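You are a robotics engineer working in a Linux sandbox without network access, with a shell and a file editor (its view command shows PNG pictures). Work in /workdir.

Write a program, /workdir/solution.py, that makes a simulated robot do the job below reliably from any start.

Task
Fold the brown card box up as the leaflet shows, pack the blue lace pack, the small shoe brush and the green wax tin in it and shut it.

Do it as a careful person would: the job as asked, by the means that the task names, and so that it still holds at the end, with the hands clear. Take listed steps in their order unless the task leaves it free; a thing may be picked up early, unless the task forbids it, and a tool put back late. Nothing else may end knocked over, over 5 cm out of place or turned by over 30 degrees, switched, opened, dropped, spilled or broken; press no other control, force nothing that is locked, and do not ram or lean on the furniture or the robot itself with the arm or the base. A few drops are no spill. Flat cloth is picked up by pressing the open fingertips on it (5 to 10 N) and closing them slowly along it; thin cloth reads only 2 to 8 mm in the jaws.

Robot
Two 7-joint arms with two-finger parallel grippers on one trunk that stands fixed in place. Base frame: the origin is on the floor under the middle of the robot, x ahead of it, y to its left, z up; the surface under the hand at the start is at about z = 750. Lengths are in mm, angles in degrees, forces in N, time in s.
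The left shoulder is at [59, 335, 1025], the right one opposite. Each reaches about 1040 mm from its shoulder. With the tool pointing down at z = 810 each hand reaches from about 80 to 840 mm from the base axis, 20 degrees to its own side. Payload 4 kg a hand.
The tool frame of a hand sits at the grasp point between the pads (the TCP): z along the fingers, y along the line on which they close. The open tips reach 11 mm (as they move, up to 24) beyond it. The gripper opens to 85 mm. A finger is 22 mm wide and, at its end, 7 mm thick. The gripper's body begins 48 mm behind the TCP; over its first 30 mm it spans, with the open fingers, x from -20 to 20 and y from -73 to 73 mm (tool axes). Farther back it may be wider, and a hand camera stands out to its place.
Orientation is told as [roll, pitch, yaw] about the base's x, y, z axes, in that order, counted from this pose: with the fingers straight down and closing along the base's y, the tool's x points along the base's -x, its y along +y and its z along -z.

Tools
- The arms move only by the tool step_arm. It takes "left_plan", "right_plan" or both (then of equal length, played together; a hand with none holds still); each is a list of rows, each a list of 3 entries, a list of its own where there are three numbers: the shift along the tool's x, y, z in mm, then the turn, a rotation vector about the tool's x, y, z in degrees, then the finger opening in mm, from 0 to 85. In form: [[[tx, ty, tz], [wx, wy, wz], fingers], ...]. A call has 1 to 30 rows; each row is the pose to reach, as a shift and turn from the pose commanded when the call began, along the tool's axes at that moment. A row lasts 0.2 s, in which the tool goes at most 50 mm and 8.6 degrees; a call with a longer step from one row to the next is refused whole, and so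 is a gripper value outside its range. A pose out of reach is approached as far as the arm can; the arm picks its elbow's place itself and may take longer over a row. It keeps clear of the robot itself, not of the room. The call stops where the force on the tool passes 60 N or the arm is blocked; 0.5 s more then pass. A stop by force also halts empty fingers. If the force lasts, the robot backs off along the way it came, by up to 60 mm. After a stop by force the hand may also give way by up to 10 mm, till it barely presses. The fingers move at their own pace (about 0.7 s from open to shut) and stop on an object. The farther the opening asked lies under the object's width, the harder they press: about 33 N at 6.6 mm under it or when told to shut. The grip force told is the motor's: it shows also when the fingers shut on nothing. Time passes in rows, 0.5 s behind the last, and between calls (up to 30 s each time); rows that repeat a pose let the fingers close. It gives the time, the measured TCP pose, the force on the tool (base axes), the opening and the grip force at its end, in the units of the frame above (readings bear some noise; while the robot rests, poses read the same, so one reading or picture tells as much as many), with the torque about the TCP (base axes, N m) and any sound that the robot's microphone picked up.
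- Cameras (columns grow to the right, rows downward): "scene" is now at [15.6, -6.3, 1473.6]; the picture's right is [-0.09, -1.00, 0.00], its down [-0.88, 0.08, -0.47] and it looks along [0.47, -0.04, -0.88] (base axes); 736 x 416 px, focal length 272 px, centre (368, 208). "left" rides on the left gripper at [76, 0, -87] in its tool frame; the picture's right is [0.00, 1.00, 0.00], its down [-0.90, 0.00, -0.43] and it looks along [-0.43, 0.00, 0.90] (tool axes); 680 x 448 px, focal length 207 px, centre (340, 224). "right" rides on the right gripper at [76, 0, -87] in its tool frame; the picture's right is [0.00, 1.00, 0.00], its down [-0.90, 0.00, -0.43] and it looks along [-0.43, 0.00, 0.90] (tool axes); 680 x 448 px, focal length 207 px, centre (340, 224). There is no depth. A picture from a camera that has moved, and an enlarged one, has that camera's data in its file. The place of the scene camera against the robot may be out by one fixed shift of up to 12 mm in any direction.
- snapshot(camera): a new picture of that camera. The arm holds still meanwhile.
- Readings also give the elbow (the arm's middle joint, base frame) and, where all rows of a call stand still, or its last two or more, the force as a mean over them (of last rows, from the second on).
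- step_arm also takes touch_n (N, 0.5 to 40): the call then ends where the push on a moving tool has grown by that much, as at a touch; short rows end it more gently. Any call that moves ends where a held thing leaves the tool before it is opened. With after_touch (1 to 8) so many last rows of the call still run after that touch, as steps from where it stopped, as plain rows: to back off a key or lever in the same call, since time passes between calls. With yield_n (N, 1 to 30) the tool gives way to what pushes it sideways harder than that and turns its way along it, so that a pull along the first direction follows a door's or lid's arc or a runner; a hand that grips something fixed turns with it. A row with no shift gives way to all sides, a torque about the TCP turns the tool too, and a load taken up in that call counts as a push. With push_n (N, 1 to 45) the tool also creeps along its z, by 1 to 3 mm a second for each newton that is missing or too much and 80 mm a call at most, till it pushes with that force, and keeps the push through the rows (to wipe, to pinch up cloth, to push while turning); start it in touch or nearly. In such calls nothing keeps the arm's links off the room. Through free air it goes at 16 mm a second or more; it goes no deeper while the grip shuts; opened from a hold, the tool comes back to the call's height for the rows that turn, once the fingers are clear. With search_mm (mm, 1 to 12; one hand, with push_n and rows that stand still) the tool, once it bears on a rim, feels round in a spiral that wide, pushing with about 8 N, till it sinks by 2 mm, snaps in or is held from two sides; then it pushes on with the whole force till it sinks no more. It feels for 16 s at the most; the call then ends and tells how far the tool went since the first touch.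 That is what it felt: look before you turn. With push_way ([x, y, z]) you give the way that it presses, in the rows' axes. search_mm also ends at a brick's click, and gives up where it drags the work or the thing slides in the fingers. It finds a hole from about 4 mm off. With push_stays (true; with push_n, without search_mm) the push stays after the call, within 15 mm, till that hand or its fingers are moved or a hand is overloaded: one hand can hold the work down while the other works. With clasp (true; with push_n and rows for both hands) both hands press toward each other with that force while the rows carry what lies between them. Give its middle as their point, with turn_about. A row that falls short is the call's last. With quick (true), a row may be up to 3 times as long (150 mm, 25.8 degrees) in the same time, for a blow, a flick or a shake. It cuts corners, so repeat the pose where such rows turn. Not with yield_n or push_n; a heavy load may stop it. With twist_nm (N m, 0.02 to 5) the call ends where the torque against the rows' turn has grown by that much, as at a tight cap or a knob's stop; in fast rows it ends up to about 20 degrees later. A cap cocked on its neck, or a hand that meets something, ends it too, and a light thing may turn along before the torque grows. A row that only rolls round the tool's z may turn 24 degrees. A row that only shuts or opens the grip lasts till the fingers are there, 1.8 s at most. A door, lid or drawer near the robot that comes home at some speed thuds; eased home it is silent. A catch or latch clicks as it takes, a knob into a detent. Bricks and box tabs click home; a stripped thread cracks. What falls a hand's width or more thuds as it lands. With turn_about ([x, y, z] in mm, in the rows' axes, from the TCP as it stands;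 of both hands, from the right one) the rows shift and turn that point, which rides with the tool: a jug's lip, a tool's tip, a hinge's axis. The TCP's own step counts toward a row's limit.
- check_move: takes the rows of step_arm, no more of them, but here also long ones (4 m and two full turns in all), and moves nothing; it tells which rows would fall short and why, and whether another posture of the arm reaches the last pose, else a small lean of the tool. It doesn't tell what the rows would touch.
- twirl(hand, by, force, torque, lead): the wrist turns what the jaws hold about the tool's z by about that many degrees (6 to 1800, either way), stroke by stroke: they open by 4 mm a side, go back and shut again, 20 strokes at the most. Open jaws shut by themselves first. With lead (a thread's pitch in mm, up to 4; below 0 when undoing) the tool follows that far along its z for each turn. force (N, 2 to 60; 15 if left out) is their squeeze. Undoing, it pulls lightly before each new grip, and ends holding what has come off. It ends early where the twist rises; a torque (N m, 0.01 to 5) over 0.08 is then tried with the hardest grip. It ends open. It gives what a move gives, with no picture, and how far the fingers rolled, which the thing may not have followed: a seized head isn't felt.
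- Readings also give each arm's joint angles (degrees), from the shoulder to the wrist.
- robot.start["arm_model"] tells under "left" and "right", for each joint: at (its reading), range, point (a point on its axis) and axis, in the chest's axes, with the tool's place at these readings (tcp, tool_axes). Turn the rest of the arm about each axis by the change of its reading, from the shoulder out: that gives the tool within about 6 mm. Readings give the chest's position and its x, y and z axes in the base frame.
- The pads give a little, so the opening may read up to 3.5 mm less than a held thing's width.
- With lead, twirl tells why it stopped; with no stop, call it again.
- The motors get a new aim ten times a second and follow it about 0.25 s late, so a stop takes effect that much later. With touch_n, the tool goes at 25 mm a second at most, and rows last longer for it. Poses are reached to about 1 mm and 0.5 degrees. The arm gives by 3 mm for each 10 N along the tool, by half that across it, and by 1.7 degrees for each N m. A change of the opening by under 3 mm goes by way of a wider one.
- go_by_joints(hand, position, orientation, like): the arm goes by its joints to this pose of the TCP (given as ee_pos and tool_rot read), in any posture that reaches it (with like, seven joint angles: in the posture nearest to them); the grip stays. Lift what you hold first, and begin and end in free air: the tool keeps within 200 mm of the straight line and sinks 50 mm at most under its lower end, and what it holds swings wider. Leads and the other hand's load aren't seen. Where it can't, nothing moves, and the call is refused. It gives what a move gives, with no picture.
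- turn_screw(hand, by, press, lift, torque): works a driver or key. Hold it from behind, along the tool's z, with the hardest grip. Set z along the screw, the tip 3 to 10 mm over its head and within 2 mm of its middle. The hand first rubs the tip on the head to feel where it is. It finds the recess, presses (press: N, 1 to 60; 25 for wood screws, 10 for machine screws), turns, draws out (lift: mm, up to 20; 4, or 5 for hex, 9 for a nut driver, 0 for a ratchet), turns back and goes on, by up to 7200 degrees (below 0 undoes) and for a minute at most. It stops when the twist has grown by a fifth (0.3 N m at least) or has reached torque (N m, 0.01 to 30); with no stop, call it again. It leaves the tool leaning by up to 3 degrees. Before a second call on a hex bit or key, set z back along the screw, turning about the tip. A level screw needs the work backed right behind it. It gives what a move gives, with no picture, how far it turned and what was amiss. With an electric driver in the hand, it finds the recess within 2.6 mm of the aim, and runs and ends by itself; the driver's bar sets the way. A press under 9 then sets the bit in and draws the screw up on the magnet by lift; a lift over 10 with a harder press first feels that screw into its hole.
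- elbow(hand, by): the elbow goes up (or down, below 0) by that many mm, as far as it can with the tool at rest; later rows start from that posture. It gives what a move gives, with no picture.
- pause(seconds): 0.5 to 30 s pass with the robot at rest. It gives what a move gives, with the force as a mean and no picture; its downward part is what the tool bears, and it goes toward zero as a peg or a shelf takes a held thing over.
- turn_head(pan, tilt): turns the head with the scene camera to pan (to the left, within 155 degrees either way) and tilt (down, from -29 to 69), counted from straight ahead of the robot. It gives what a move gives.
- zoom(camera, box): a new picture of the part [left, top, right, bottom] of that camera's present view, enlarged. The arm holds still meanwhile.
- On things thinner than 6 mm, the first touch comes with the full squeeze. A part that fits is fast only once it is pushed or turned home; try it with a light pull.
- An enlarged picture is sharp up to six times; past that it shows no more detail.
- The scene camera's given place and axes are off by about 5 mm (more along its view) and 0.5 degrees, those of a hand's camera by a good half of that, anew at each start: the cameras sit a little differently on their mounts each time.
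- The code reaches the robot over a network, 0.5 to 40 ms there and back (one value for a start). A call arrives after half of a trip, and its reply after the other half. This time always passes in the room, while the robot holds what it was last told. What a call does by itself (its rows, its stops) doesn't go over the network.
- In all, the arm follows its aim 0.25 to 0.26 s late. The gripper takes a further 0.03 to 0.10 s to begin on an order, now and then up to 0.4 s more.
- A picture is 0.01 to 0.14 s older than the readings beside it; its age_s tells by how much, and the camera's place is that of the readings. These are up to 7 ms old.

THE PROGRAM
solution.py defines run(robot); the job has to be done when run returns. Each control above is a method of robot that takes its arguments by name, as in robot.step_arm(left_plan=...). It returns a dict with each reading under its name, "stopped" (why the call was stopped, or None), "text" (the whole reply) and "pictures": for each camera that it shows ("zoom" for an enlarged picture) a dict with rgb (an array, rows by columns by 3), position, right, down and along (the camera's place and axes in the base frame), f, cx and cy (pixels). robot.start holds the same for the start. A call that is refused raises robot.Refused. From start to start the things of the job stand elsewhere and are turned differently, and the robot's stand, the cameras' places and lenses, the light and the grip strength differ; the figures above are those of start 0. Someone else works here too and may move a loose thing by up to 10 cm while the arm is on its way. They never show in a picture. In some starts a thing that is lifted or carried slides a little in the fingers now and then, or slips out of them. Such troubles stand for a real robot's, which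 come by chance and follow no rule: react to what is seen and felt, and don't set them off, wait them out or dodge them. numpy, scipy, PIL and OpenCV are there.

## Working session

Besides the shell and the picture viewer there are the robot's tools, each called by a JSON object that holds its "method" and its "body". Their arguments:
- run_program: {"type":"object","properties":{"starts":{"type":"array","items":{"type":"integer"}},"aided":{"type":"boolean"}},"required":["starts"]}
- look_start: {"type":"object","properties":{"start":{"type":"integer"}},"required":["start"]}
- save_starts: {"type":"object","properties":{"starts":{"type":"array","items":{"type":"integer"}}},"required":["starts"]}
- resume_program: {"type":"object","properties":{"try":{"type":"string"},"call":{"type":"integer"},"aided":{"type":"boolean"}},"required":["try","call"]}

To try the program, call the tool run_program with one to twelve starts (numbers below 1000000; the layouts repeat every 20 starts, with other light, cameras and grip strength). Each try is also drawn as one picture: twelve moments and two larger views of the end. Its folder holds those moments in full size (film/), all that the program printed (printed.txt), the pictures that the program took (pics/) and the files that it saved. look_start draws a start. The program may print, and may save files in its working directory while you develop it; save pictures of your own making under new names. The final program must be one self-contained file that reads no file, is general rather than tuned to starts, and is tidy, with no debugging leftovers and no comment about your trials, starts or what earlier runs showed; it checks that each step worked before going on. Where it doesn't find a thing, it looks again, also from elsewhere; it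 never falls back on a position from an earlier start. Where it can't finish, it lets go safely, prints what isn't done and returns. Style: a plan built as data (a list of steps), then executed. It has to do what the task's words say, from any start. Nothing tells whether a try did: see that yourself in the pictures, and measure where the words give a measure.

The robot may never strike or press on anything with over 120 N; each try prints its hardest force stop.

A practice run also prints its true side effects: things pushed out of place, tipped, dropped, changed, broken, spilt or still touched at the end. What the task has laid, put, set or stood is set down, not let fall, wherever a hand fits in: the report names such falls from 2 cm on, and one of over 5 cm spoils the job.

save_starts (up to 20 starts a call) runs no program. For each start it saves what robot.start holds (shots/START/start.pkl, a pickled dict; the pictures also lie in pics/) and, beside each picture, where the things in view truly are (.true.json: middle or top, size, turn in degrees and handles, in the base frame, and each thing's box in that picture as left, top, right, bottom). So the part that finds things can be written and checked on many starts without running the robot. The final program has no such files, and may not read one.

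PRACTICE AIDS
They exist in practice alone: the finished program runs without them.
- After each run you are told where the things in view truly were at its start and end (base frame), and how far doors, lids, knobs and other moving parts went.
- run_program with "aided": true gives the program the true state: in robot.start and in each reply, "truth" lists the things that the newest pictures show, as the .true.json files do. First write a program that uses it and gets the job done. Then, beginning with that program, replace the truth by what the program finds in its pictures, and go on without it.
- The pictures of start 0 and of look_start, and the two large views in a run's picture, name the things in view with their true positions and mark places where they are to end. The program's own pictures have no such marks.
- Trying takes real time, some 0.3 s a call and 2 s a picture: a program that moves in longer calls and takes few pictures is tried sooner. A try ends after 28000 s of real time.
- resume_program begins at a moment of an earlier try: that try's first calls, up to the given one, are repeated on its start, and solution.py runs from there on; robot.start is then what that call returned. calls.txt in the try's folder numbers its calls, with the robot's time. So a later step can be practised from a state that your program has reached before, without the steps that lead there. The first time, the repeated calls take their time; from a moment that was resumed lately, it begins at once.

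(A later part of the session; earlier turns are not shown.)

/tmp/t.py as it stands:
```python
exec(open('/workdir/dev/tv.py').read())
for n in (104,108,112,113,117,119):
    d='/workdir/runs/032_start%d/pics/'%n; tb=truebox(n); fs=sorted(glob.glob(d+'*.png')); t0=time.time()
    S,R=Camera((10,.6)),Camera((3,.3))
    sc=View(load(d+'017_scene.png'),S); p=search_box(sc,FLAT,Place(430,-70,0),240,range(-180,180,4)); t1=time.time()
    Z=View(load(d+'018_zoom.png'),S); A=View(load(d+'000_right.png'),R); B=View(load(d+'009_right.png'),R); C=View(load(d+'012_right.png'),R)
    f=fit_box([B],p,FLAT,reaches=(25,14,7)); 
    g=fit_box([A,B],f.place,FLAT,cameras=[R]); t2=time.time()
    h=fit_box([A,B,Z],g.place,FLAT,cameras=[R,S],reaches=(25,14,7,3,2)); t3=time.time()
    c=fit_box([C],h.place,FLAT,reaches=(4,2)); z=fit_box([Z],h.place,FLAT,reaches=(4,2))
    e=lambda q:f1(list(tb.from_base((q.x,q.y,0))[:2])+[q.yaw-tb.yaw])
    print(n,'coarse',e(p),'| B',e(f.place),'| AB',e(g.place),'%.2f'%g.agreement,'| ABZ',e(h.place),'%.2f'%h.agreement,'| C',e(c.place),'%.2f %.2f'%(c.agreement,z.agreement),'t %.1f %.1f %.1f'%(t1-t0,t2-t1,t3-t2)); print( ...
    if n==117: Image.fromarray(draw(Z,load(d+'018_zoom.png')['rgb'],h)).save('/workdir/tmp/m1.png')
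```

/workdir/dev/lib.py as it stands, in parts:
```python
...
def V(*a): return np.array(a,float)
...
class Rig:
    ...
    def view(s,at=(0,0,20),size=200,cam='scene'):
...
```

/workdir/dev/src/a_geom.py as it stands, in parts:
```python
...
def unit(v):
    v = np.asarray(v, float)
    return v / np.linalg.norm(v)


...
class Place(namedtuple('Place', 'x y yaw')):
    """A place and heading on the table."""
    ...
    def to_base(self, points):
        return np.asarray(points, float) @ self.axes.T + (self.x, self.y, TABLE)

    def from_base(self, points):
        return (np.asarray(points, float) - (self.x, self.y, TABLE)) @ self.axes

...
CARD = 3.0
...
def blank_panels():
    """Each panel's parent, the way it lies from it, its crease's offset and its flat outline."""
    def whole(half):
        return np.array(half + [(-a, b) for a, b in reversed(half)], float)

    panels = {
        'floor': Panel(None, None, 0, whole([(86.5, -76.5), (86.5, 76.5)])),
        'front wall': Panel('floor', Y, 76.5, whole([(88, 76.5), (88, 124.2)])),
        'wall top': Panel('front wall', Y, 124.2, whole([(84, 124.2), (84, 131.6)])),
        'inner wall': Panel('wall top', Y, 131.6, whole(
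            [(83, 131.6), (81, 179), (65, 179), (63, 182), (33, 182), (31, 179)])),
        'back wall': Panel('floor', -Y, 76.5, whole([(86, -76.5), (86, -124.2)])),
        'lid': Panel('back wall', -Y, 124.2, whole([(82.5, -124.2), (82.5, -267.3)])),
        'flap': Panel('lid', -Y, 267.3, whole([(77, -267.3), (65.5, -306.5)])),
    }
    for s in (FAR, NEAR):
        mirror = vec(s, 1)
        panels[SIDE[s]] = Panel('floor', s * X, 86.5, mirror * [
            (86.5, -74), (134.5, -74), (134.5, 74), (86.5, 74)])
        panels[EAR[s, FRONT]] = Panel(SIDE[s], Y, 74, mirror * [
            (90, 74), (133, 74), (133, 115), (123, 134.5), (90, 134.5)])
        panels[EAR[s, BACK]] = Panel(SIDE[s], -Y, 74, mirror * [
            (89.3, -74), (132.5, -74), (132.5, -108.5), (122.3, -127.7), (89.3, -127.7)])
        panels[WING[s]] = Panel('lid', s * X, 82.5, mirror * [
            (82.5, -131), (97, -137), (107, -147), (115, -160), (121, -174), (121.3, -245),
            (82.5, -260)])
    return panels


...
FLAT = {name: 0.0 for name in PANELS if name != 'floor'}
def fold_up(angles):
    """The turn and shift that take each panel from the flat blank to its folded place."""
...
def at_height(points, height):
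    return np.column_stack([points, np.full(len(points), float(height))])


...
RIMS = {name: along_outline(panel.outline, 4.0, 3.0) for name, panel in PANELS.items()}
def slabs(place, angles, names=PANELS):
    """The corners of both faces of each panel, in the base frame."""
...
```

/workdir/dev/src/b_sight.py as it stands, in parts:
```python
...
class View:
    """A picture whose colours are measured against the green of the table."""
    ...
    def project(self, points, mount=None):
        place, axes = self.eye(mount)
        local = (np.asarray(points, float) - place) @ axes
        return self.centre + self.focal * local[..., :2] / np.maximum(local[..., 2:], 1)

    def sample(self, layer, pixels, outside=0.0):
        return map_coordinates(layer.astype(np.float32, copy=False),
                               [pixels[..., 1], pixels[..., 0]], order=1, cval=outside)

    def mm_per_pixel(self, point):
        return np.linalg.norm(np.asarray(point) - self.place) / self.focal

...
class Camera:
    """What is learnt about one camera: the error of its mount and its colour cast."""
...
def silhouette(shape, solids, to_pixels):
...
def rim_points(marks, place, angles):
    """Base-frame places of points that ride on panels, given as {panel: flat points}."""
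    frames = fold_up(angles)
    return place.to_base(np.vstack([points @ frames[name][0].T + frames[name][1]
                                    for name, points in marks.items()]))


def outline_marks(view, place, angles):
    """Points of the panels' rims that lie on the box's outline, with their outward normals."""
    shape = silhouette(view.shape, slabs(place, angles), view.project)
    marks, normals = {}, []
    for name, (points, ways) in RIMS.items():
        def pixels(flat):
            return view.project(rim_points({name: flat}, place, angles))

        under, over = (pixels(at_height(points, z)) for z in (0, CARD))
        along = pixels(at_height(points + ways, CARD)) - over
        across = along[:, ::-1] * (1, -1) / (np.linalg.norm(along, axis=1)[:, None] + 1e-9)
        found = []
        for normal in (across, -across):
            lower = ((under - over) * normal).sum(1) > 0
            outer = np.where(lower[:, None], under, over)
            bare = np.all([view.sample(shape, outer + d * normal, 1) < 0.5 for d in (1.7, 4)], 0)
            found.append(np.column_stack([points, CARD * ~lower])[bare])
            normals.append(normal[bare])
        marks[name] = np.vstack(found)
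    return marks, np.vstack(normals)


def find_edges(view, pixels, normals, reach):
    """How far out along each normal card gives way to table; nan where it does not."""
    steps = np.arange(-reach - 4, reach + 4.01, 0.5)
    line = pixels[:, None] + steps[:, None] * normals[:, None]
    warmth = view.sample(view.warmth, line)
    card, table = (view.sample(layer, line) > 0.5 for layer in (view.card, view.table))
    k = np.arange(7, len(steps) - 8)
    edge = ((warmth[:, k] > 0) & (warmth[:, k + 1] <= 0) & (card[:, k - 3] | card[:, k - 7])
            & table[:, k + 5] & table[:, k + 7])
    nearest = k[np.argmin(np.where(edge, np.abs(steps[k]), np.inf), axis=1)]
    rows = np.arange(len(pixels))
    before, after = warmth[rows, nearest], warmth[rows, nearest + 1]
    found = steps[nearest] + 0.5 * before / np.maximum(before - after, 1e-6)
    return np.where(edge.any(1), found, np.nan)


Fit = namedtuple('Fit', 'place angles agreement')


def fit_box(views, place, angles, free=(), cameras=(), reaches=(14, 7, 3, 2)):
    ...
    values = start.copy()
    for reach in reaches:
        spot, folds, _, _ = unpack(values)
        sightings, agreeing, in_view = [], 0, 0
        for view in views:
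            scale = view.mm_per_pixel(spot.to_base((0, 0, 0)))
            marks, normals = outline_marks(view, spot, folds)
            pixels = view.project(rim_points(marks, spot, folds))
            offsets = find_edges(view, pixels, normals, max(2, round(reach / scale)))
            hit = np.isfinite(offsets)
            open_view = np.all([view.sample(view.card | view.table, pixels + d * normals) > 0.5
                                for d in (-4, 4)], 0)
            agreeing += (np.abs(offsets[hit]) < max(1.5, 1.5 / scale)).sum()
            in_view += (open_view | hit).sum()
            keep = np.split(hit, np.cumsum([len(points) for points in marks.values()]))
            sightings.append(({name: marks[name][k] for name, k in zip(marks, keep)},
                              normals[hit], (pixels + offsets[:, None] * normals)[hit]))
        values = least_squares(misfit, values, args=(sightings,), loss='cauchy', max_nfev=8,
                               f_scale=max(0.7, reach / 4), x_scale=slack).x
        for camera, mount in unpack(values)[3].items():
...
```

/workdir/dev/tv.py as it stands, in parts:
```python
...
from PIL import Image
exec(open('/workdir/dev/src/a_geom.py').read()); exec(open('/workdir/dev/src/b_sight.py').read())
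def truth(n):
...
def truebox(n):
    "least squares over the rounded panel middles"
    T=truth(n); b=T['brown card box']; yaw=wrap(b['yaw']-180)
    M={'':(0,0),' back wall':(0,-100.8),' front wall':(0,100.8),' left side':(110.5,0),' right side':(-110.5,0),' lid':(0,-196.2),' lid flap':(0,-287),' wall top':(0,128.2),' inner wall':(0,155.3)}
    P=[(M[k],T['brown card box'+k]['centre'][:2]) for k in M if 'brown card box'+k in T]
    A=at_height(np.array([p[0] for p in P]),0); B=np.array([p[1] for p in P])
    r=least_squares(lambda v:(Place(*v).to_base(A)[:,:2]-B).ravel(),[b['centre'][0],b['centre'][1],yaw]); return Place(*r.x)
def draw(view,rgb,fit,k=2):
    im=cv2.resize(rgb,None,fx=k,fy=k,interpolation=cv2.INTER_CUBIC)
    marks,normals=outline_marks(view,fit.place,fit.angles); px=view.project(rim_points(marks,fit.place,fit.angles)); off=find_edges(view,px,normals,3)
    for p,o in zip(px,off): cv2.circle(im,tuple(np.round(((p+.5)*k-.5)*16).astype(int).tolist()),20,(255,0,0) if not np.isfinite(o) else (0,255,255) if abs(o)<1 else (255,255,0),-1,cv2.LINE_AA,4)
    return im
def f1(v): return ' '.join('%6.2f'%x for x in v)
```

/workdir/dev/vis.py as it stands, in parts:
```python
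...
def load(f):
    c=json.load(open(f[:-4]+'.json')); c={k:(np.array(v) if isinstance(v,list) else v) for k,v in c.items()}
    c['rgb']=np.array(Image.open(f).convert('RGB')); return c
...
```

View /workdir/tmp/m1.png

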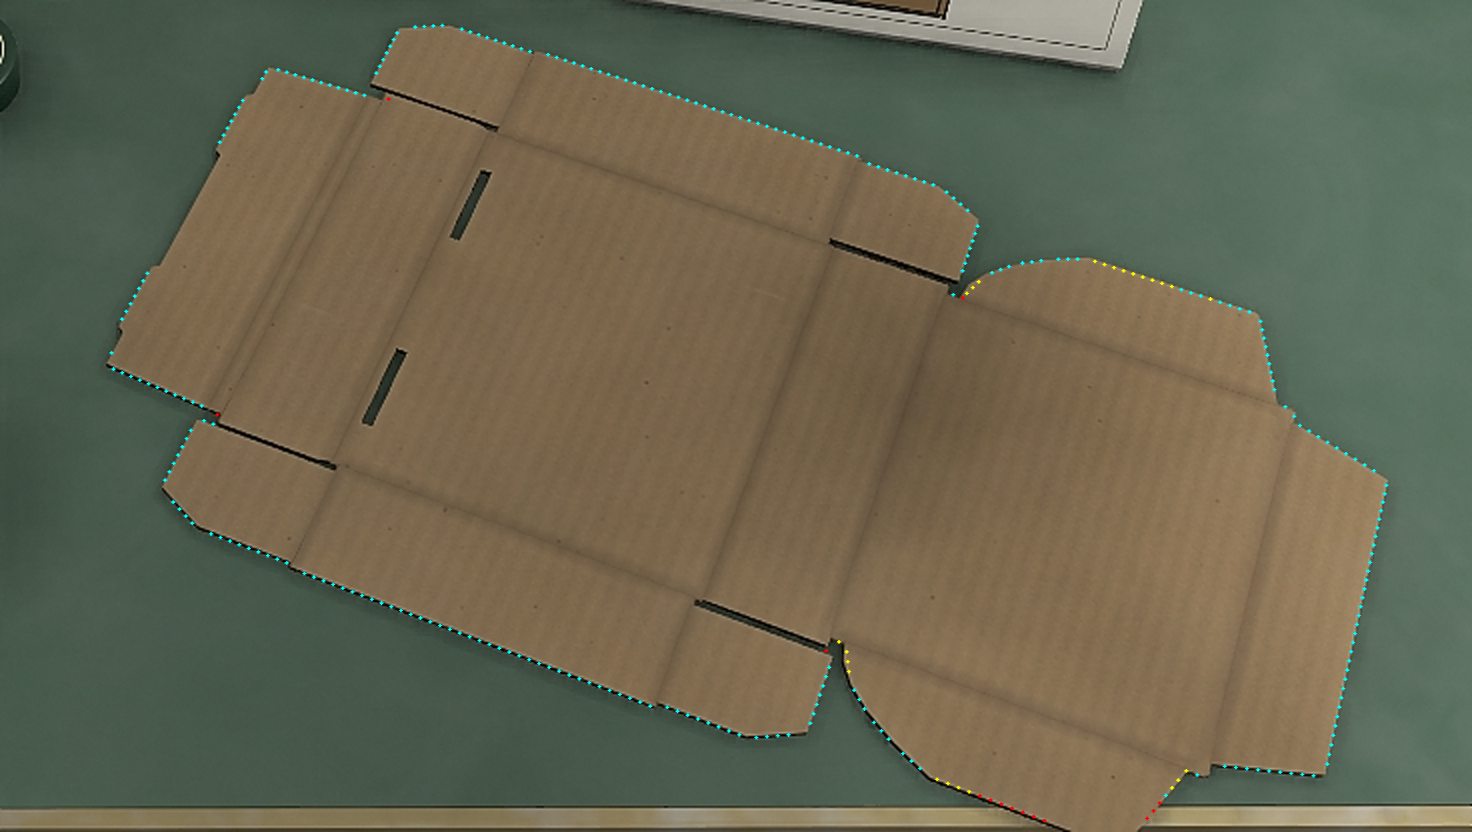

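```bash
cd /workdir/dev; python3 - <<'E'
s=open('src/b_sight.py').read()
a=s.index('def outline_marks'); b=s.index('Fit = namedtuple')
s=s[:a]+'''def outline_marks(view, place, angles):
    """Points on the rims of the faces in view that bound the box, with their outward normals."""
    shape = silhouette(view.shape, slabs(place, angles), view.project)
    eye = place.from_base(view.eye()[0])
    gap = 2 + CARD / view.mm_per_pixel(place.to_base((0, 0, 0)))
    marks, normals = {}, []
    for name, (axes, shift) in fold_up(angles).items():
        points, ways = RIMS[name]
        middle = np.append(points.mean(0), 0)
        facing = unit(eye - axes @ middle - shift) @ axes[:, 2]
        rim = at_height(points, CARD * (facing > 0))
        pixels, ahead, inside = (view.project(place.to_base(flat @ axes.T + shift))
                                 for flat in (rim, rim + at_height(ways, 0), middle))
        normal = (ahead - pixels)[:, ::-1] * (1, -1)
        normal /= np.linalg.norm(normal, axis=1)[:, None] + 1e-9
        depth = ((pixels - inside) * normal).sum(1)
        normal *= np.sign(depth)[:, None]
        bare = np.all([view.sample(shape, pixels + d * normal, 1) < 0.5
                       for d in (gap, gap + 3)], 0) & (np.abs(depth) > 2.5)
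        marks[name] = rim[bare]
        normals.append(normal[bare])
    return marks, np.vstack(normals)


def find_edges(view, pixels, normals, reach, gap):
    """How far out along each normal the card's face ends with the table behind; else nan."""
    behind = 2 * round(gap)
    steps = np.arange(-reach - 3, reach + behind / 2 + 2.01, 0.5)
    line = pixels[:, None] + steps[:, None] * normals[:, None]
    warmth = view.sample(view.warmth, line)
    card, table = (view.sample(layer, line) > 0.5 for layer in (view.card, view.table))
    k = np.arange(6, len(steps) - behind - 3)
    level = 0.36 * np.maximum(warmth[:, k - 4], warmth[:, k - 6])
    before, after = warmth[:, k] - level, warmth[:, k + 1] - level
    edge = (before > 0) & (after <= 0) & card[:, k - 4] & table[:, k + behind + 3]
    spots = steps[k] + 0.5 * before / np.maximum(before - after, 1e-6)
    nearest = np.argmin(np.where(edge, np.abs(steps[k]), np.inf), axis=1)
    return np.where(edge.any(1), spots[np.arange(len(pixels)), nearest], np.nan)


'''+s[b:]
s=s.replace("offsets = find_edges(view, pixels, normals, max(2, round(reach / scale)))","gap = 2 + CARD / scale\n            offsets = find_edges(view, pixels, normals, max(2, round(reach / scale)), gap)")
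s=s.replace("for d in (-4, 4)], 0)","for d in (-3, gap + 1)], 0)")
open('src/b_sight.py','w').write(s)
s=open('tv.py').read()
s=s.replace("find_edges(view,px,normals,3)","find_edges(view,px,normals,3,2+3/view.mm_per_pixel(fit.place.to_base((0,0,0))))")
s=s.replace("""(-110.5,0),' lid':(0,-196.2),' lid flap':(0,-287),' wall top':(0,128.2),' inner wall':(0,155.3)}""","""(-110.5,0)}""")
s=s.replace("""    A=at_height(np.array([p[0] for p in P]),0)""","""    V={' back wall':(0,-76.5),' front wall':(0,76.5),' left side':(86.5,0),' right side':(-86.5,0)}
    P+=[(V[k],T['brown card box'+k]['pivot'][:2]) for k in V if 'brown card box'+k in T]
    A=at_height(np.array([p[0] for p in P]),0)""")
open('tv.py','w').write(s)
s=open('/tmp/t.py').read()
s=s.replace("for n in (104","RES={}\nfor n in (104")
s+='''    for V_ in (Z,View(load(d+'005_zoom.png'),S)):
        marks,normals=outline_marks(V_,h.place,FLAT); px=V_.project(rim_points(marks,h.place,FLAT)); sc_=V_.mm_per_pixel(h.place.to_base((0,0,0))); off=find_edges(V_,px,normals,4,2+3/sc_)*sc_
        for p,o in zip(np.vstack(list(marks.values())),off):
            if np.isfinite(o): RES.setdefault((round(abs(p[0])/12)*12,round(p[1]/12)*12),[]).append(o)
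print(' '.join('(%d,%d)%.1f'%(*k,np.median(v)) for k,v in sorted(RES.items(),key=lambda kv:-kv[0][1]) if len(v)>8))
'''
open('/tmp/t.py','w').write(s)
E
python3 /tmp/t.py
```

```text
104 coarse  12.06   0.23  -1.09 | B   0.72  -3.03  -0.13 | AB   0.95  -1.71  -0.26 0.95 | ABZ   0.93  -1.82  -0.20 0.91 | C   0.03  -2.57  -0.26 0.88 0.84 t 0.3 0.3 0.5
     R   0.67  -0.75  -6.72  -0.28  -0.09  -0.10  S  -0.75   4.28  -0.58  -0.16   0.21   0.31
108 coarse  -8.57   2.24  -0.89 | B   3.21   0.50  -0.12 | AB   1.16   0.01  -0.19 0.98 | ABZ   1.15   0.01  -0.18 0.98 | C   0.14  -1.26  -0.18 0.99 0.98 t 0.3 0.3 0.5
     R   0.05   1.42  -4.14  -0.34   0.09   0.04  S   4.21  -4.57  -4.81   0.29  -0.07   0.20
112 coarse   8.16   4.29  -0.45 | B   3.01  -1.52   0.22 | AB  -0.12  -1.63   0.23 0.99 | ABZ  -0.02  -1.75   0.13 0.96 | C   0.99  -2.59   0.18 0.94 0.90 t 0.3 0.3 0.5
     R  -0.32   3.11   1.08   0.02   0.08   0.14  S   7.56   1.36  -9.05  -0.41  -0.09  -0.30
113 coarse -10.46   0.92   1.55 | B   2.39   2.02  -0.01 | AB   1.02  -0.73  -0.07 0.98 | ABZ   1.05  -0.71  -0.09 0.97 | C   0.13  -1.50  -0.14 0.96 0.96 t 0.3 0.3 0.5
     R   2.17   0.25   0.88  -0.39  -0.22  -0.06  S   6.94  -0.58  -7.09   0.22  -0.02   0.06
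117 coarse   5.81   4.08  -1.17 | B   0.78   2.35   0.01 | AB   0.58  -0.26   0.01 0.96 | ABZ   0.55  -0.28   0.03 0.96 | C   0.44  -1.54  -0.06 0.95 0.95 t 0.3 0.3 0.5
     R   1.54   1.10   1.43   0.06   0.08  -0.01  S   1.42  -2.76  -9.87  -0.47  -0.01   0.14
119 coarse -11.62  -5.11   1.79 | B   1.01  -3.13  -0.02 | AB   0.57  -1.07  -0.07 0.92 | ABZ   0.59  -1.07  -0.09 0.92 | C   0.66  -1.70  -0.12 0.76 0.92 t 0.3 0.3 0.5
     R  -2.24   1.30  -5.20  -0.20   0.03   0.05  S   3.06  -9.55  -0.79   0.01  -0.42   0.07
(84,180)0.2 (72,180)0.4 (60,180)0.4 (48,180)0.4 (36,180)0.3 (24,180)0.4 (12,180)0.4 (0,180)0.4 (84,168)0.4 (84,156)0.6 (84,144)0.8 (84,132)1.0 (132,132)0.1 (120,132)0.4 (108,132)0.4 (96,132)0.3 (132,120)0.1 (132,108)0.1 (132,96)0.0 (132,84)0.0 (132,72)0.2 (132,60)0.3 (132,48)0.4 (132,36)0.3 (132,24)0.3 (132,12)0.3 (132,0)0.3 (132,-12)0.3 (132,-24)0.3 (132,-36)0.3 (132,-48)0.3 (132,-60)0.3 (132,-72)0.3 (132,-84)0.4 (132,-96)0.4 (132,-108)0.3 (132,-120)0.3 (120,-120)0.4 (120,-132)0.0 (108,-132)0.0 (96,-132)0.1 (84,-132)1.5 (96,-144)0.5 (108,-144)0.1 (108,-156)0.1 (120,-168)0.5 (120,-180)1.1 (120,-192)1.1 (120,-204)1.0 (120,-216)1.0 (120,-228)0.9 (120,-240)0.9 (120,-252)0.2 (108,-252)0.4 (96,-252)0.4 (84,-252)0.4 (84,-264)0.8 (72,-276)0.4 (72,-288)0.4 (72,-300)0.3 (60,-312)0.4 (48,-312)0.4 (36,-312)0.4 (24,-312)0.5 (12,-312)0.5 (0,-312)0.4
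```

```bash
cd /workdir/dev; sed -i 's/(82.5, -131), (97, -137), (107, -147), (115, -160), (121, -174), (121.3, -245),/(82.5, -130), (97, -137), (107, -147), (115, -160), (122, -174), (122, -245),/; s/\[(83, 131.6), (81, 179)/[(83.6, 131.6), (81, 179)/' src/a_geom.py; cat > /tmp/t.py <<'E'
exec(open('/workdir/dev/tv.py').read())
def solve(views,tb,free,p0=None):
    "free: mount6, df, k1, place3"
    def prj(v,P,x):
        place,axes=v.eye(x[:6]); l=(P-place)@axes; q=l[:,:2]/l[:,2:]; q=q*(1+x[7]*(q**2).sum(1,keepdims=True)/100)
        return v.centre+v.focal*(1+x[6]/100)*q
    x=np.zeros(11+len(views)); idx=list(free)+list(range(11,11+len(views)))
    for reach in (6,4,2,2):
        S=[]; pl=Place(*(np.array(tb)+x[8:11]))
        for v in views:
            v.camera.mount=x[:6]; marks,normals=outline_marks(v,pl,FLAT); px=prj(v,rim_points(marks,pl,FLAT),x); off=find_edges(v,px,normals,reach,2+3/v.mm_per_pixel(tb.to_base((0,0,0)))); k=np.isfinite(off)
            S.append((np.vstack(list(marks.values()))[k],normals[k],(px+off[:,None]*normals)[k]))
        def res(y):
            z=x.copy(); z[idx]=y; pl=Place(*(np.array(tb)+z[8:11]))
            return np.concatenate([((prj(v,pl.to_base(P),z)-q)*n).sum(1)+z[11+i] for i,(v,(P,n,q)) in enumerate(zip(views,S))])
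        r=least_squares(res,x[idx],loss='cauchy',f_scale=.5); x[idx]=r.x
    return x,np.median(abs(r.fun))
for n in (104,108,112,113,117,119):
    d='/workdir/runs/032_start%d/pics/'%n; tb=truebox(n); R=Camera((3,.3))
    A=View(load(d+'000_right.png'),R); B=View(load(d+'009_right.png'),R); C=View(load(d+'012_right.png'),R)
    print(n,f1(tb))
    for nm,vs,fr in (('A',[A],range(6)),('B',[B],range(6)),('C',[C],range(6)),('ABC',[A,B,C],list(range(6))+[8,9,10]),('ABCf',[A,B,C],list(range(7))+[8,9,10]),('ABCfk',[A,B,C],range(11))):
        x,m=solve(vs,tb,fr); print('  %6s'%nm,f1(x),'%.3f'%m)
E
python3 /tmp/t.py
```

```text
104 326.00 -140.78  -6.91
       A   1.53  -1.63  -8.41  -0.49   0.22  -0.26   0.00   0.00   0.00   0.00   0.00   0.27 0.090
       B  -0.99  -0.68  -6.42  -0.30  -0.05  -0.36   0.00   0.00   0.00   0.00   0.00   0.02 0.091
       C  -0.58  -2.73  -7.32  -0.08   0.03  -0.34   0.00   0.00   0.00   0.00   0.00   0.66 0.075
     ABC   0.54  -1.13  -6.70  -0.31   0.01  -0.26   0.00   0.00   0.59  -2.22  -0.07  -0.11   0.01   0.10 0.107
    ABCf   0.54  -1.14  -6.72  -0.31   0.01  -0.26   0.01   0.00   0.59  -2.22  -0.07  -0.11   0.01   0.10 0.107
   ABCfk   0.72  -1.10  -7.21  -0.29  -0.02  -0.28   0.12   0.11   0.65  -2.22  -0.06  -0.19  -0.02   0.17 0.099
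108 450.61 -60.10   0.89
       A  -0.22   0.88  -3.84  -0.23   0.21  -0.13   0.00   0.00   0.00   0.00   0.00  -0.21 0.067
       B   0.28   1.70  -3.63  -0.41   0.12  -0.16   0.00   0.00   0.00   0.00   0.00  -0.11 0.071
       C  -0.09   0.89  -4.20  -0.18   0.01  -0.15   0.00   0.00   0.00   0.00   0.00   0.30 0.092
     ABC  -0.06   1.32  -3.36  -0.29   0.19  -0.18   0.00   0.00   0.94  -0.23   0.04  -0.30  -0.37  -0.39 0.080
    ABCf   0.03   1.32  -2.56  -0.29   0.17  -0.17  -0.33   0.00   0.94  -0.20   0.02  -0.28  -0.33  -0.48 0.077
   ABCfk   0.05   1.28  -2.11  -0.29   0.17  -0.16  -0.41  -0.10   0.92  -0.17   0.02  -0.26  -0.34  -0.58 0.074
112 522.56 -67.44   8.45
       A  -0.58   3.80   1.17   0.14   0.25   0.34   0.00   0.00   0.00   0.00   0.00  -0.20 0.059
       B  -1.99   3.38   1.56   0.02   0.01   0.28   0.00   0.00   0.00   0.00   0.00  -0.08 0.071
       C  -0.96   1.60   1.19   0.27   0.08   0.30   0.00   0.00   0.00   0.00   0.00   0.51 0.095
     ABC   0.06   3.44   1.73   0.08  -0.05   0.43   0.00   0.00   0.44  -2.15  -0.16  -0.26  -0.16  -0.10 0.082
    ABCf  -0.02   3.45   2.26   0.08  -0.04   0.43  -0.22   0.00   0.41  -2.12  -0.15  -0.19  -0.16  -0.17 0.076
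   ABCfk  -0.03   3.46   2.21   0.09  -0.04   0.43  -0.21   0.01   0.40  -2.12  -0.15  -0.19  -0.16  -0.16 0.075
113 456.67 -134.11 -45.55
       A   1.69   0.38   1.60  -0.32   0.03  -0.07   0.00   0.00   0.00   0.00   0.00  -0.08 0.083
       B   1.67   0.60   1.28  -0.31  -0.28  -0.25   0.00   0.00   0.00   0.00   0.00   0.01 0.083
       C   2.06   0.09   0.89  -0.08  -0.30  -0.18   0.00   0.00   0.00   0.00   0.00   0.63 0.096
     ABC   2.15   0.68   1.52  -0.29  -0.16  -0.25   0.00   0.00  -0.18  -1.40   0.07  -0.20  -0.16   0.12 0.095
    ABCf   2.17   0.78   2.14  -0.28  -0.17  -0.24  -0.27   0.00  -0.20  -1.35   0.06  -0.15  -0.11   0.02 0.096
   ABCfk   2.18   0.77   2.03  -0.28  -0.17  -0.24  -0.24   0.02  -0.20  -1.36   0.06  -0.16  -0.11   0.05 0.096
117 443.06 -95.51 -22.83
       A   2.05   0.10   0.92  -0.03   0.09  -0.06   0.00   0.00   0.00   0.00   0.00  -0.06 0.073
       B   1.17   1.44   1.96   0.07   0.05   0.01   0.00   0.00   0.00   0.00   0.00   0.02 0.080
       C   1.02   0.34   1.79   0.19   0.07  -0.06   0.00   0.00   0.00   0.00   0.00   0.43 0.124
     ABC   1.51   0.74   2.29   0.07   0.07  -0.07   0.00   0.00   0.38  -0.59   0.05  -0.27  -0.17  -0.09 0.104
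    ABCf   1.59   0.91   3.46   0.07   0.06  -0.03  -0.49   0.00   0.27  -0.61   0.01  -0.15  -0.08  -0.26 0.090
   ABCfk   1.49   0.88   3.76   0.07   0.08  -0.03  -0.51  -0.10   0.27  -0.59   0.01  -0.16  -0.11  -0.33 0.085
119 345.00  40.33   6.21
       A  -2.90   0.47  -5.64  -0.22   0.24   0.01   0.00   0.00   0.00   0.00   0.00  -0.07 0.067
       B  -3.15   1.32  -4.81  -0.27   0.05  -0.06   0.00   0.00   0.00   0.00   0.00  -0.10 0.080
       C  -3.86   0.12  -5.20  -0.09   0.18  -0.06   0.00   0.00   0.00   0.00   0.00   0.31 0.104
     ABC  -2.58   1.03  -4.83  -0.21   0.07   0.03   0.00   0.00   0.75  -0.98  -0.07  -0.13  -0.20  -0.10 0.077
    ABCf  -2.64   1.05  -4.40  -0.21   0.08   0.03  -0.16   0.00   0.72  -0.98  -0.07  -0.10  -0.19  -0.14 0.078
   ABCfk  -2.63   1.04  -4.43  -0.21   0.08   0.03  -0.16   0.01   0.73  -0.98  -0.07  -0.10  -0.19  -0.13 0.078
```

```bash
cd /workdir/dev; python3 - <<'E'
s=open('/tmp/t.py').read()
s=s[:s.index('for n in (104')]+'''for n in (104,108,112,113,117,119):
    d='/workdir/runs/032_start%d/pics/'%n; tb=truebox(n); R=Camera((3,.3)); L=Camera((3,.3))
    W=lambda f,c:View(load(d+f),c)
    for nm,vs in (('R',[W('000_right.png',R),W('009_right.png',R),W('012_right.png',R)]),('L',[W(f+'_left.png',L) for f in ('000','019','038','053','068')])):
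        x,m=solve(vs,tb,list(range(6))+[8,9,10]); print(n,nm,f1(x[:6]),'| base offset',f1((tb.axes@vec(x[8],x[9],0))[:2]*0+x[8:10]),'%.2f'%x[10],'%.3f'%m)
    s=__import__('pickle').load(open('/workdir/shots/%d/start.pkl'%(n%20),'rb'))
    for h in HANDS:
        c=s['pictures'][h]; Rm=Rotation.from_euler('xyz',s[h+'_tool_rot'],degrees=True).as_matrix()@np.diag([-1.,1,-1]); print('     ',h,f1(Rm.T@(np.array(c['position'])-s[h+'_ee_pos'])),f1(Rm.T@np.array(c['along'])))
'''
open('/tmp/t.py','w').write(s)
E
python3 /tmp/t.py; python3 - <<'E'
import json
for n in (4,12):
    T=json.load(open('/workdir/shots/%d/pics/000_scene.true.json'%n))['things']
    print([(t['name'][15:],t.get('centre',t.get('top'))[:2],t.get('pivot',[0,0])[:2]) for t in T if 'card' in t['name']])
E
```

```text
104 R   0.54  -1.13  -6.70  -0.31   0.01  -0.26 | base offset   0.59  -2.22 -0.07 0.107
104 L   2.89  -2.42  -2.64  -0.05  -0.04  -0.06 | base offset   1.06  -1.50 -0.10 0.108
      left  76.40   1.10 -87.10  -0.43  -0.00   0.90
      right  75.50   0.10 -87.20  -0.43  -0.00   0.90
108 R  -0.06   1.32  -3.36  -0.29   0.19  -0.18 | base offset   0.94  -0.23 0.04 0.080
108 L   0.98   0.34  -0.54  -0.43   0.10  -0.42 | base offset   0.33  -0.00 0.04 0.124
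      left  76.50   1.00 -87.10  -0.43  -0.00   0.90
      right  75.10   0.40 -86.90  -0.43  -0.00   0.90
112 R   0.06   3.44   1.73   0.08  -0.05   0.43 | base offset   0.44  -2.15 -0.16 0.082
112 L  -1.01   0.13  -0.79  -0.06   0.15  -0.02 | base offset   1.03  -1.54 0.04 0.109
      left  75.70   0.60 -87.30  -0.43  -0.00   0.90
      right  75.60  -0.40 -87.20  -0.43   0.00   0.90
113 R   2.15   0.68   1.52  -0.29  -0.16  -0.25 | base offset  -0.18  -1.40 0.07 0.095
113 L   0.83  -0.39  -4.15   0.02  -0.10   0.21 | base offset  -0.53  -1.56 -0.02 0.112
      left  75.90   0.40 -87.30  -0.43   0.00   0.90
      right  75.35  -0.30 -87.13  -0.43   0.00   0.90
117 R   1.51   0.74   2.29   0.07   0.07  -0.07 | base offset   0.38  -0.59 0.05 0.104
117 L  -0.46   4.31  -1.78  -0.06  -0.01   0.14 | base offset  -1.05  -0.19 -0.14 0.119
      left  77.40   0.04 -87.30  -0.43  -0.00   0.90
      right  76.15   0.70 -86.93  -0.43   0.00   0.90
119 R  -2.58   1.03  -4.83  -0.21   0.07   0.03 | base offset   0.75  -0.98 -0.07 0.077
119 L   0.24  -0.64  -2.97  -0.06  -0.21   0.17 | base offset  -0.77  -1.41 -0.08 0.116
      left  75.60  -0.70 -87.10  -0.43  -0.00   0.90
      right  76.90  -0.70 -87.00  -0.43   0.00   0.90
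[('', [326.0, -141.0], [0, 0]), ('inside', [326.0, -142.0], [0, 0]), ('left front ear', [448.0, -53.0], [445.0, -82.0]), ('left side', [436.0, -154.0], [412.0, -151.0]), ('front wall', [338.0, -41.0], [335.0, -65.0]), ('wall top', [342.0, -14.0], [341.0, -17.0]), ('left back ear', [423.0, -254.0], [427.0, -227.0]), ('inner wall', [345.0, 13.0], [342.0, -10.0]), ('back wall', [314.0, -241.0], [317.0, -217.0]), ('right front ear', [229.0, -25.0], [225.0, -54.0]), ('right side', [216.0, -127.0], [240.0, -130.0]), ('left lid wing', [401.0, -351.0], [383.0, -346.0])]
[('', [523.0, -67.0], [0, 0]), ('inside', [523.0, -69.0], [0, 0]), ('right side', [413.0, -84.0], [437.0, -80.0]), ('right back ear', [428.0, -183.0], [423.0, -156.0]), ('back wall', [537.0, -167.0], [534.0, -143.0]), ('right front ear', [398.0, 18.0], [402.0, -11.0]), ('front wall', [508.0, 32.0], [511.0, 8.0]), ('right lid wing', [453.0, -279.0], [470.0, -274.0]), ('wall top', [504.0, 59.0], [504.0, 56.0]), ('lid', [551.0, -261.0], [541.0, -191.0]), ('left side', [632.0, -51.0], [608.0, -55.0]), ('inner wall', [500.0, 86.0], [503.0, 63.0]), ('left back ear', [647.0, -150.0], [643.0, -123.0])]
```

```bash
cd /workdir/dev; python3 - <<'E'
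s=open('/tmp/t.py').read()
s=s[:s.index('for n in (104')]+'''for n in (104,108,112,113,117,119):
    d='/workdir/runs/032_start%d/pics/'%n; tb=truebox(n); R=Camera((3,.3)); L=Camera((3,.3))
    W=lambda f,c:View(load(d+f),c)
    for nm,fs in (('0,9,12',('000','009','012')),('6,9,12',('006','009','012')),('9,12',('009','012')),('6,12',('006','012')),('6,9',('006','009'))):
        x,m=solve([W(f+'_right.png',R) for f in fs],tb,list(range(6))+[8,9,10]); print(n,'%7s'%nm,f1(x[:6]),'| base offset',f1(x[8:10]),'%.2f'%x[10],'%.3f'%m)
    print(load(d+'000_right.png')['position'],load(d+'006_right.png')['position'],load(d+'012_right.png')['position'],load(d+'013_right.png')['position'])
'''
open('/tmp/t.py','w').write(s)
E
python3 /tmp/t.py
```

```text
104  0,9,12   0.54  -1.13  -6.70  -0.31   0.01  -0.26 | base offset   0.59  -2.22 -0.07 0.107
104  6,9,12   0.55  -1.09  -6.69  -0.30   0.00  -0.26 | base offset   0.58  -2.22 -0.07 0.112
104    9,12  -0.47  -2.14  -7.13  -0.23   0.14  -0.72 | base offset   1.41  -1.25 0.42 0.092
104    6,12  -1.18  -0.86  -7.70  -0.20   0.16  -0.11 | base offset  -0.67  -2.30 -0.16 0.081
104     6,9 -31.80 -61.72 -36.06   0.02  42.05 -87.43 | base offset  68.71 -149.27 96.70 0.093
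[ 449.3 -139.6 1076.7] [ 449.3 -139.8 1076.7] [335.  -58.  944.2] [335.  -58.1 944.2]
108  0,9,12  -0.06   1.32  -3.36  -0.29   0.19  -0.18 | base offset   0.94  -0.23 0.04 0.080
108  6,9,12  -0.08   1.33  -3.39  -0.29   0.19  -0.17 | base offset   0.95  -0.26 0.04 0.083
108    9,12   0.93   1.24  -3.84  -0.30   0.10  -0.09 | base offset   1.30  -0.67 -0.07 0.081
108    6,12   0.21   0.39  -4.06  -0.20   0.08   0.19 | base offset  -0.17   0.44 -0.34 0.072
108     6,9  18.57   4.55  -2.27  -0.32 -11.16  23.39 | base offset  44.31   6.31 -26.12 0.073
[ 445.6 -152.4 1072.2] [ 445.6 -152.6 1072.2] [450.1  24.  944.6] [450.1  24.  944.6]
112  0,9,12   0.06   3.44   1.73   0.08  -0.05   0.43 | base offset   0.44  -2.15 -0.16 0.082
112  6,9,12   0.05   3.44   1.70   0.08  -0.04   0.43 | base offset   0.46  -2.16 -0.15 0.084
112    9,12  -0.57   2.81   1.38   0.14   0.08   0.12 | base offset   1.00  -1.49 0.18 0.091
112    6,12  -1.80   3.50   0.93   0.25   0.12   0.57 | base offset  -0.92  -2.16 -0.26 0.069
112     6,9  67.61  54.17  25.44   0.01 -25.90  55.04 | base offset  30.47 -97.48 -60.58 0.068
[ 365.1 -128.8 1163. ] [ 365.1 -128.9 1163. ] [512.2  14.1 944. ] [512.2  14.1 944. ]
113  0,9,12   2.15   0.68   1.52  -0.29  -0.16  -0.25 | base offset  -0.18  -1.40 0.07 0.095
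113  6,9,12   2.06   0.66   1.53  -0.30  -0.15  -0.25 | base offset  -0.19  -1.37 0.08 0.092
113    9,12   3.11   0.39   1.16  -0.18  -0.20  -0.36 | base offset   0.89  -1.75 0.17 0.093
113    6,12   2.57  -0.29   1.31  -0.22  -0.22   0.43 | base offset  -0.30   0.32 -0.58 0.093
113     6,9  68.63  25.63  13.23  -0.16 -29.50  60.92 | base offset 104.12 -53.05 -67.78 0.086
[ 405.1 -253.2 1097.3] [ 405.1 -253.1 1097.3] [517.9 -76.9 942.3] [517.9 -76.9 942.3]
117  0,9,12   1.51   0.74   2.29   0.07   0.07  -0.07 | base offset   0.38  -0.59 0.05 0.104
117  6,9,12   1.48   0.73   2.27   0.07   0.08  -0.08 | base offset   0.38  -0.59 0.06 0.096
117    9,12   2.71   1.02   1.79   0.12   0.02   0.04 | base offset   0.84  -1.37 -0.06 0.092
117    6,12   1.07   1.08   1.61   0.16   0.09  -0.02 | base offset  -0.29  -0.88 -0.03 0.078
117     6,9  -5.80  -3.45  -0.48   0.04   2.58  -5.29 | base offset  -3.66  -1.13 5.84 0.062
[ 375.7  -87.5 1165.9] [ 375.7  -87.5 1165.9] [476.  -19.5 945.8] [476.  -19.5 945.7]
119  0,9,12  -2.58   1.03  -4.83  -0.21   0.07   0.03 | base offset   0.75  -0.98 -0.07 0.077
119  6,9,12  -2.60   1.01  -4.81  -0.22   0.07   0.03 | base offset   0.74  -0.97 -0.07 0.079
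119    9,12  -2.89   0.50  -5.18  -0.17   0.13  -0.22 | base offset   1.22  -0.54 0.19 0.087
119    6,12  -3.63   0.83  -5.28  -0.16   0.17   0.10 | base offset   0.03  -0.99 -0.12 0.075
119     6,9  -7.85  -2.47  -6.64  -0.24   2.04  -4.06 | base offset  -2.02  -2.12 4.46 0.075
[ 296.1   56.5 1107.5] [ 296.1   56.5 1107.5] [337.  123.7 945.5] [337.  123.6 945.5]
```

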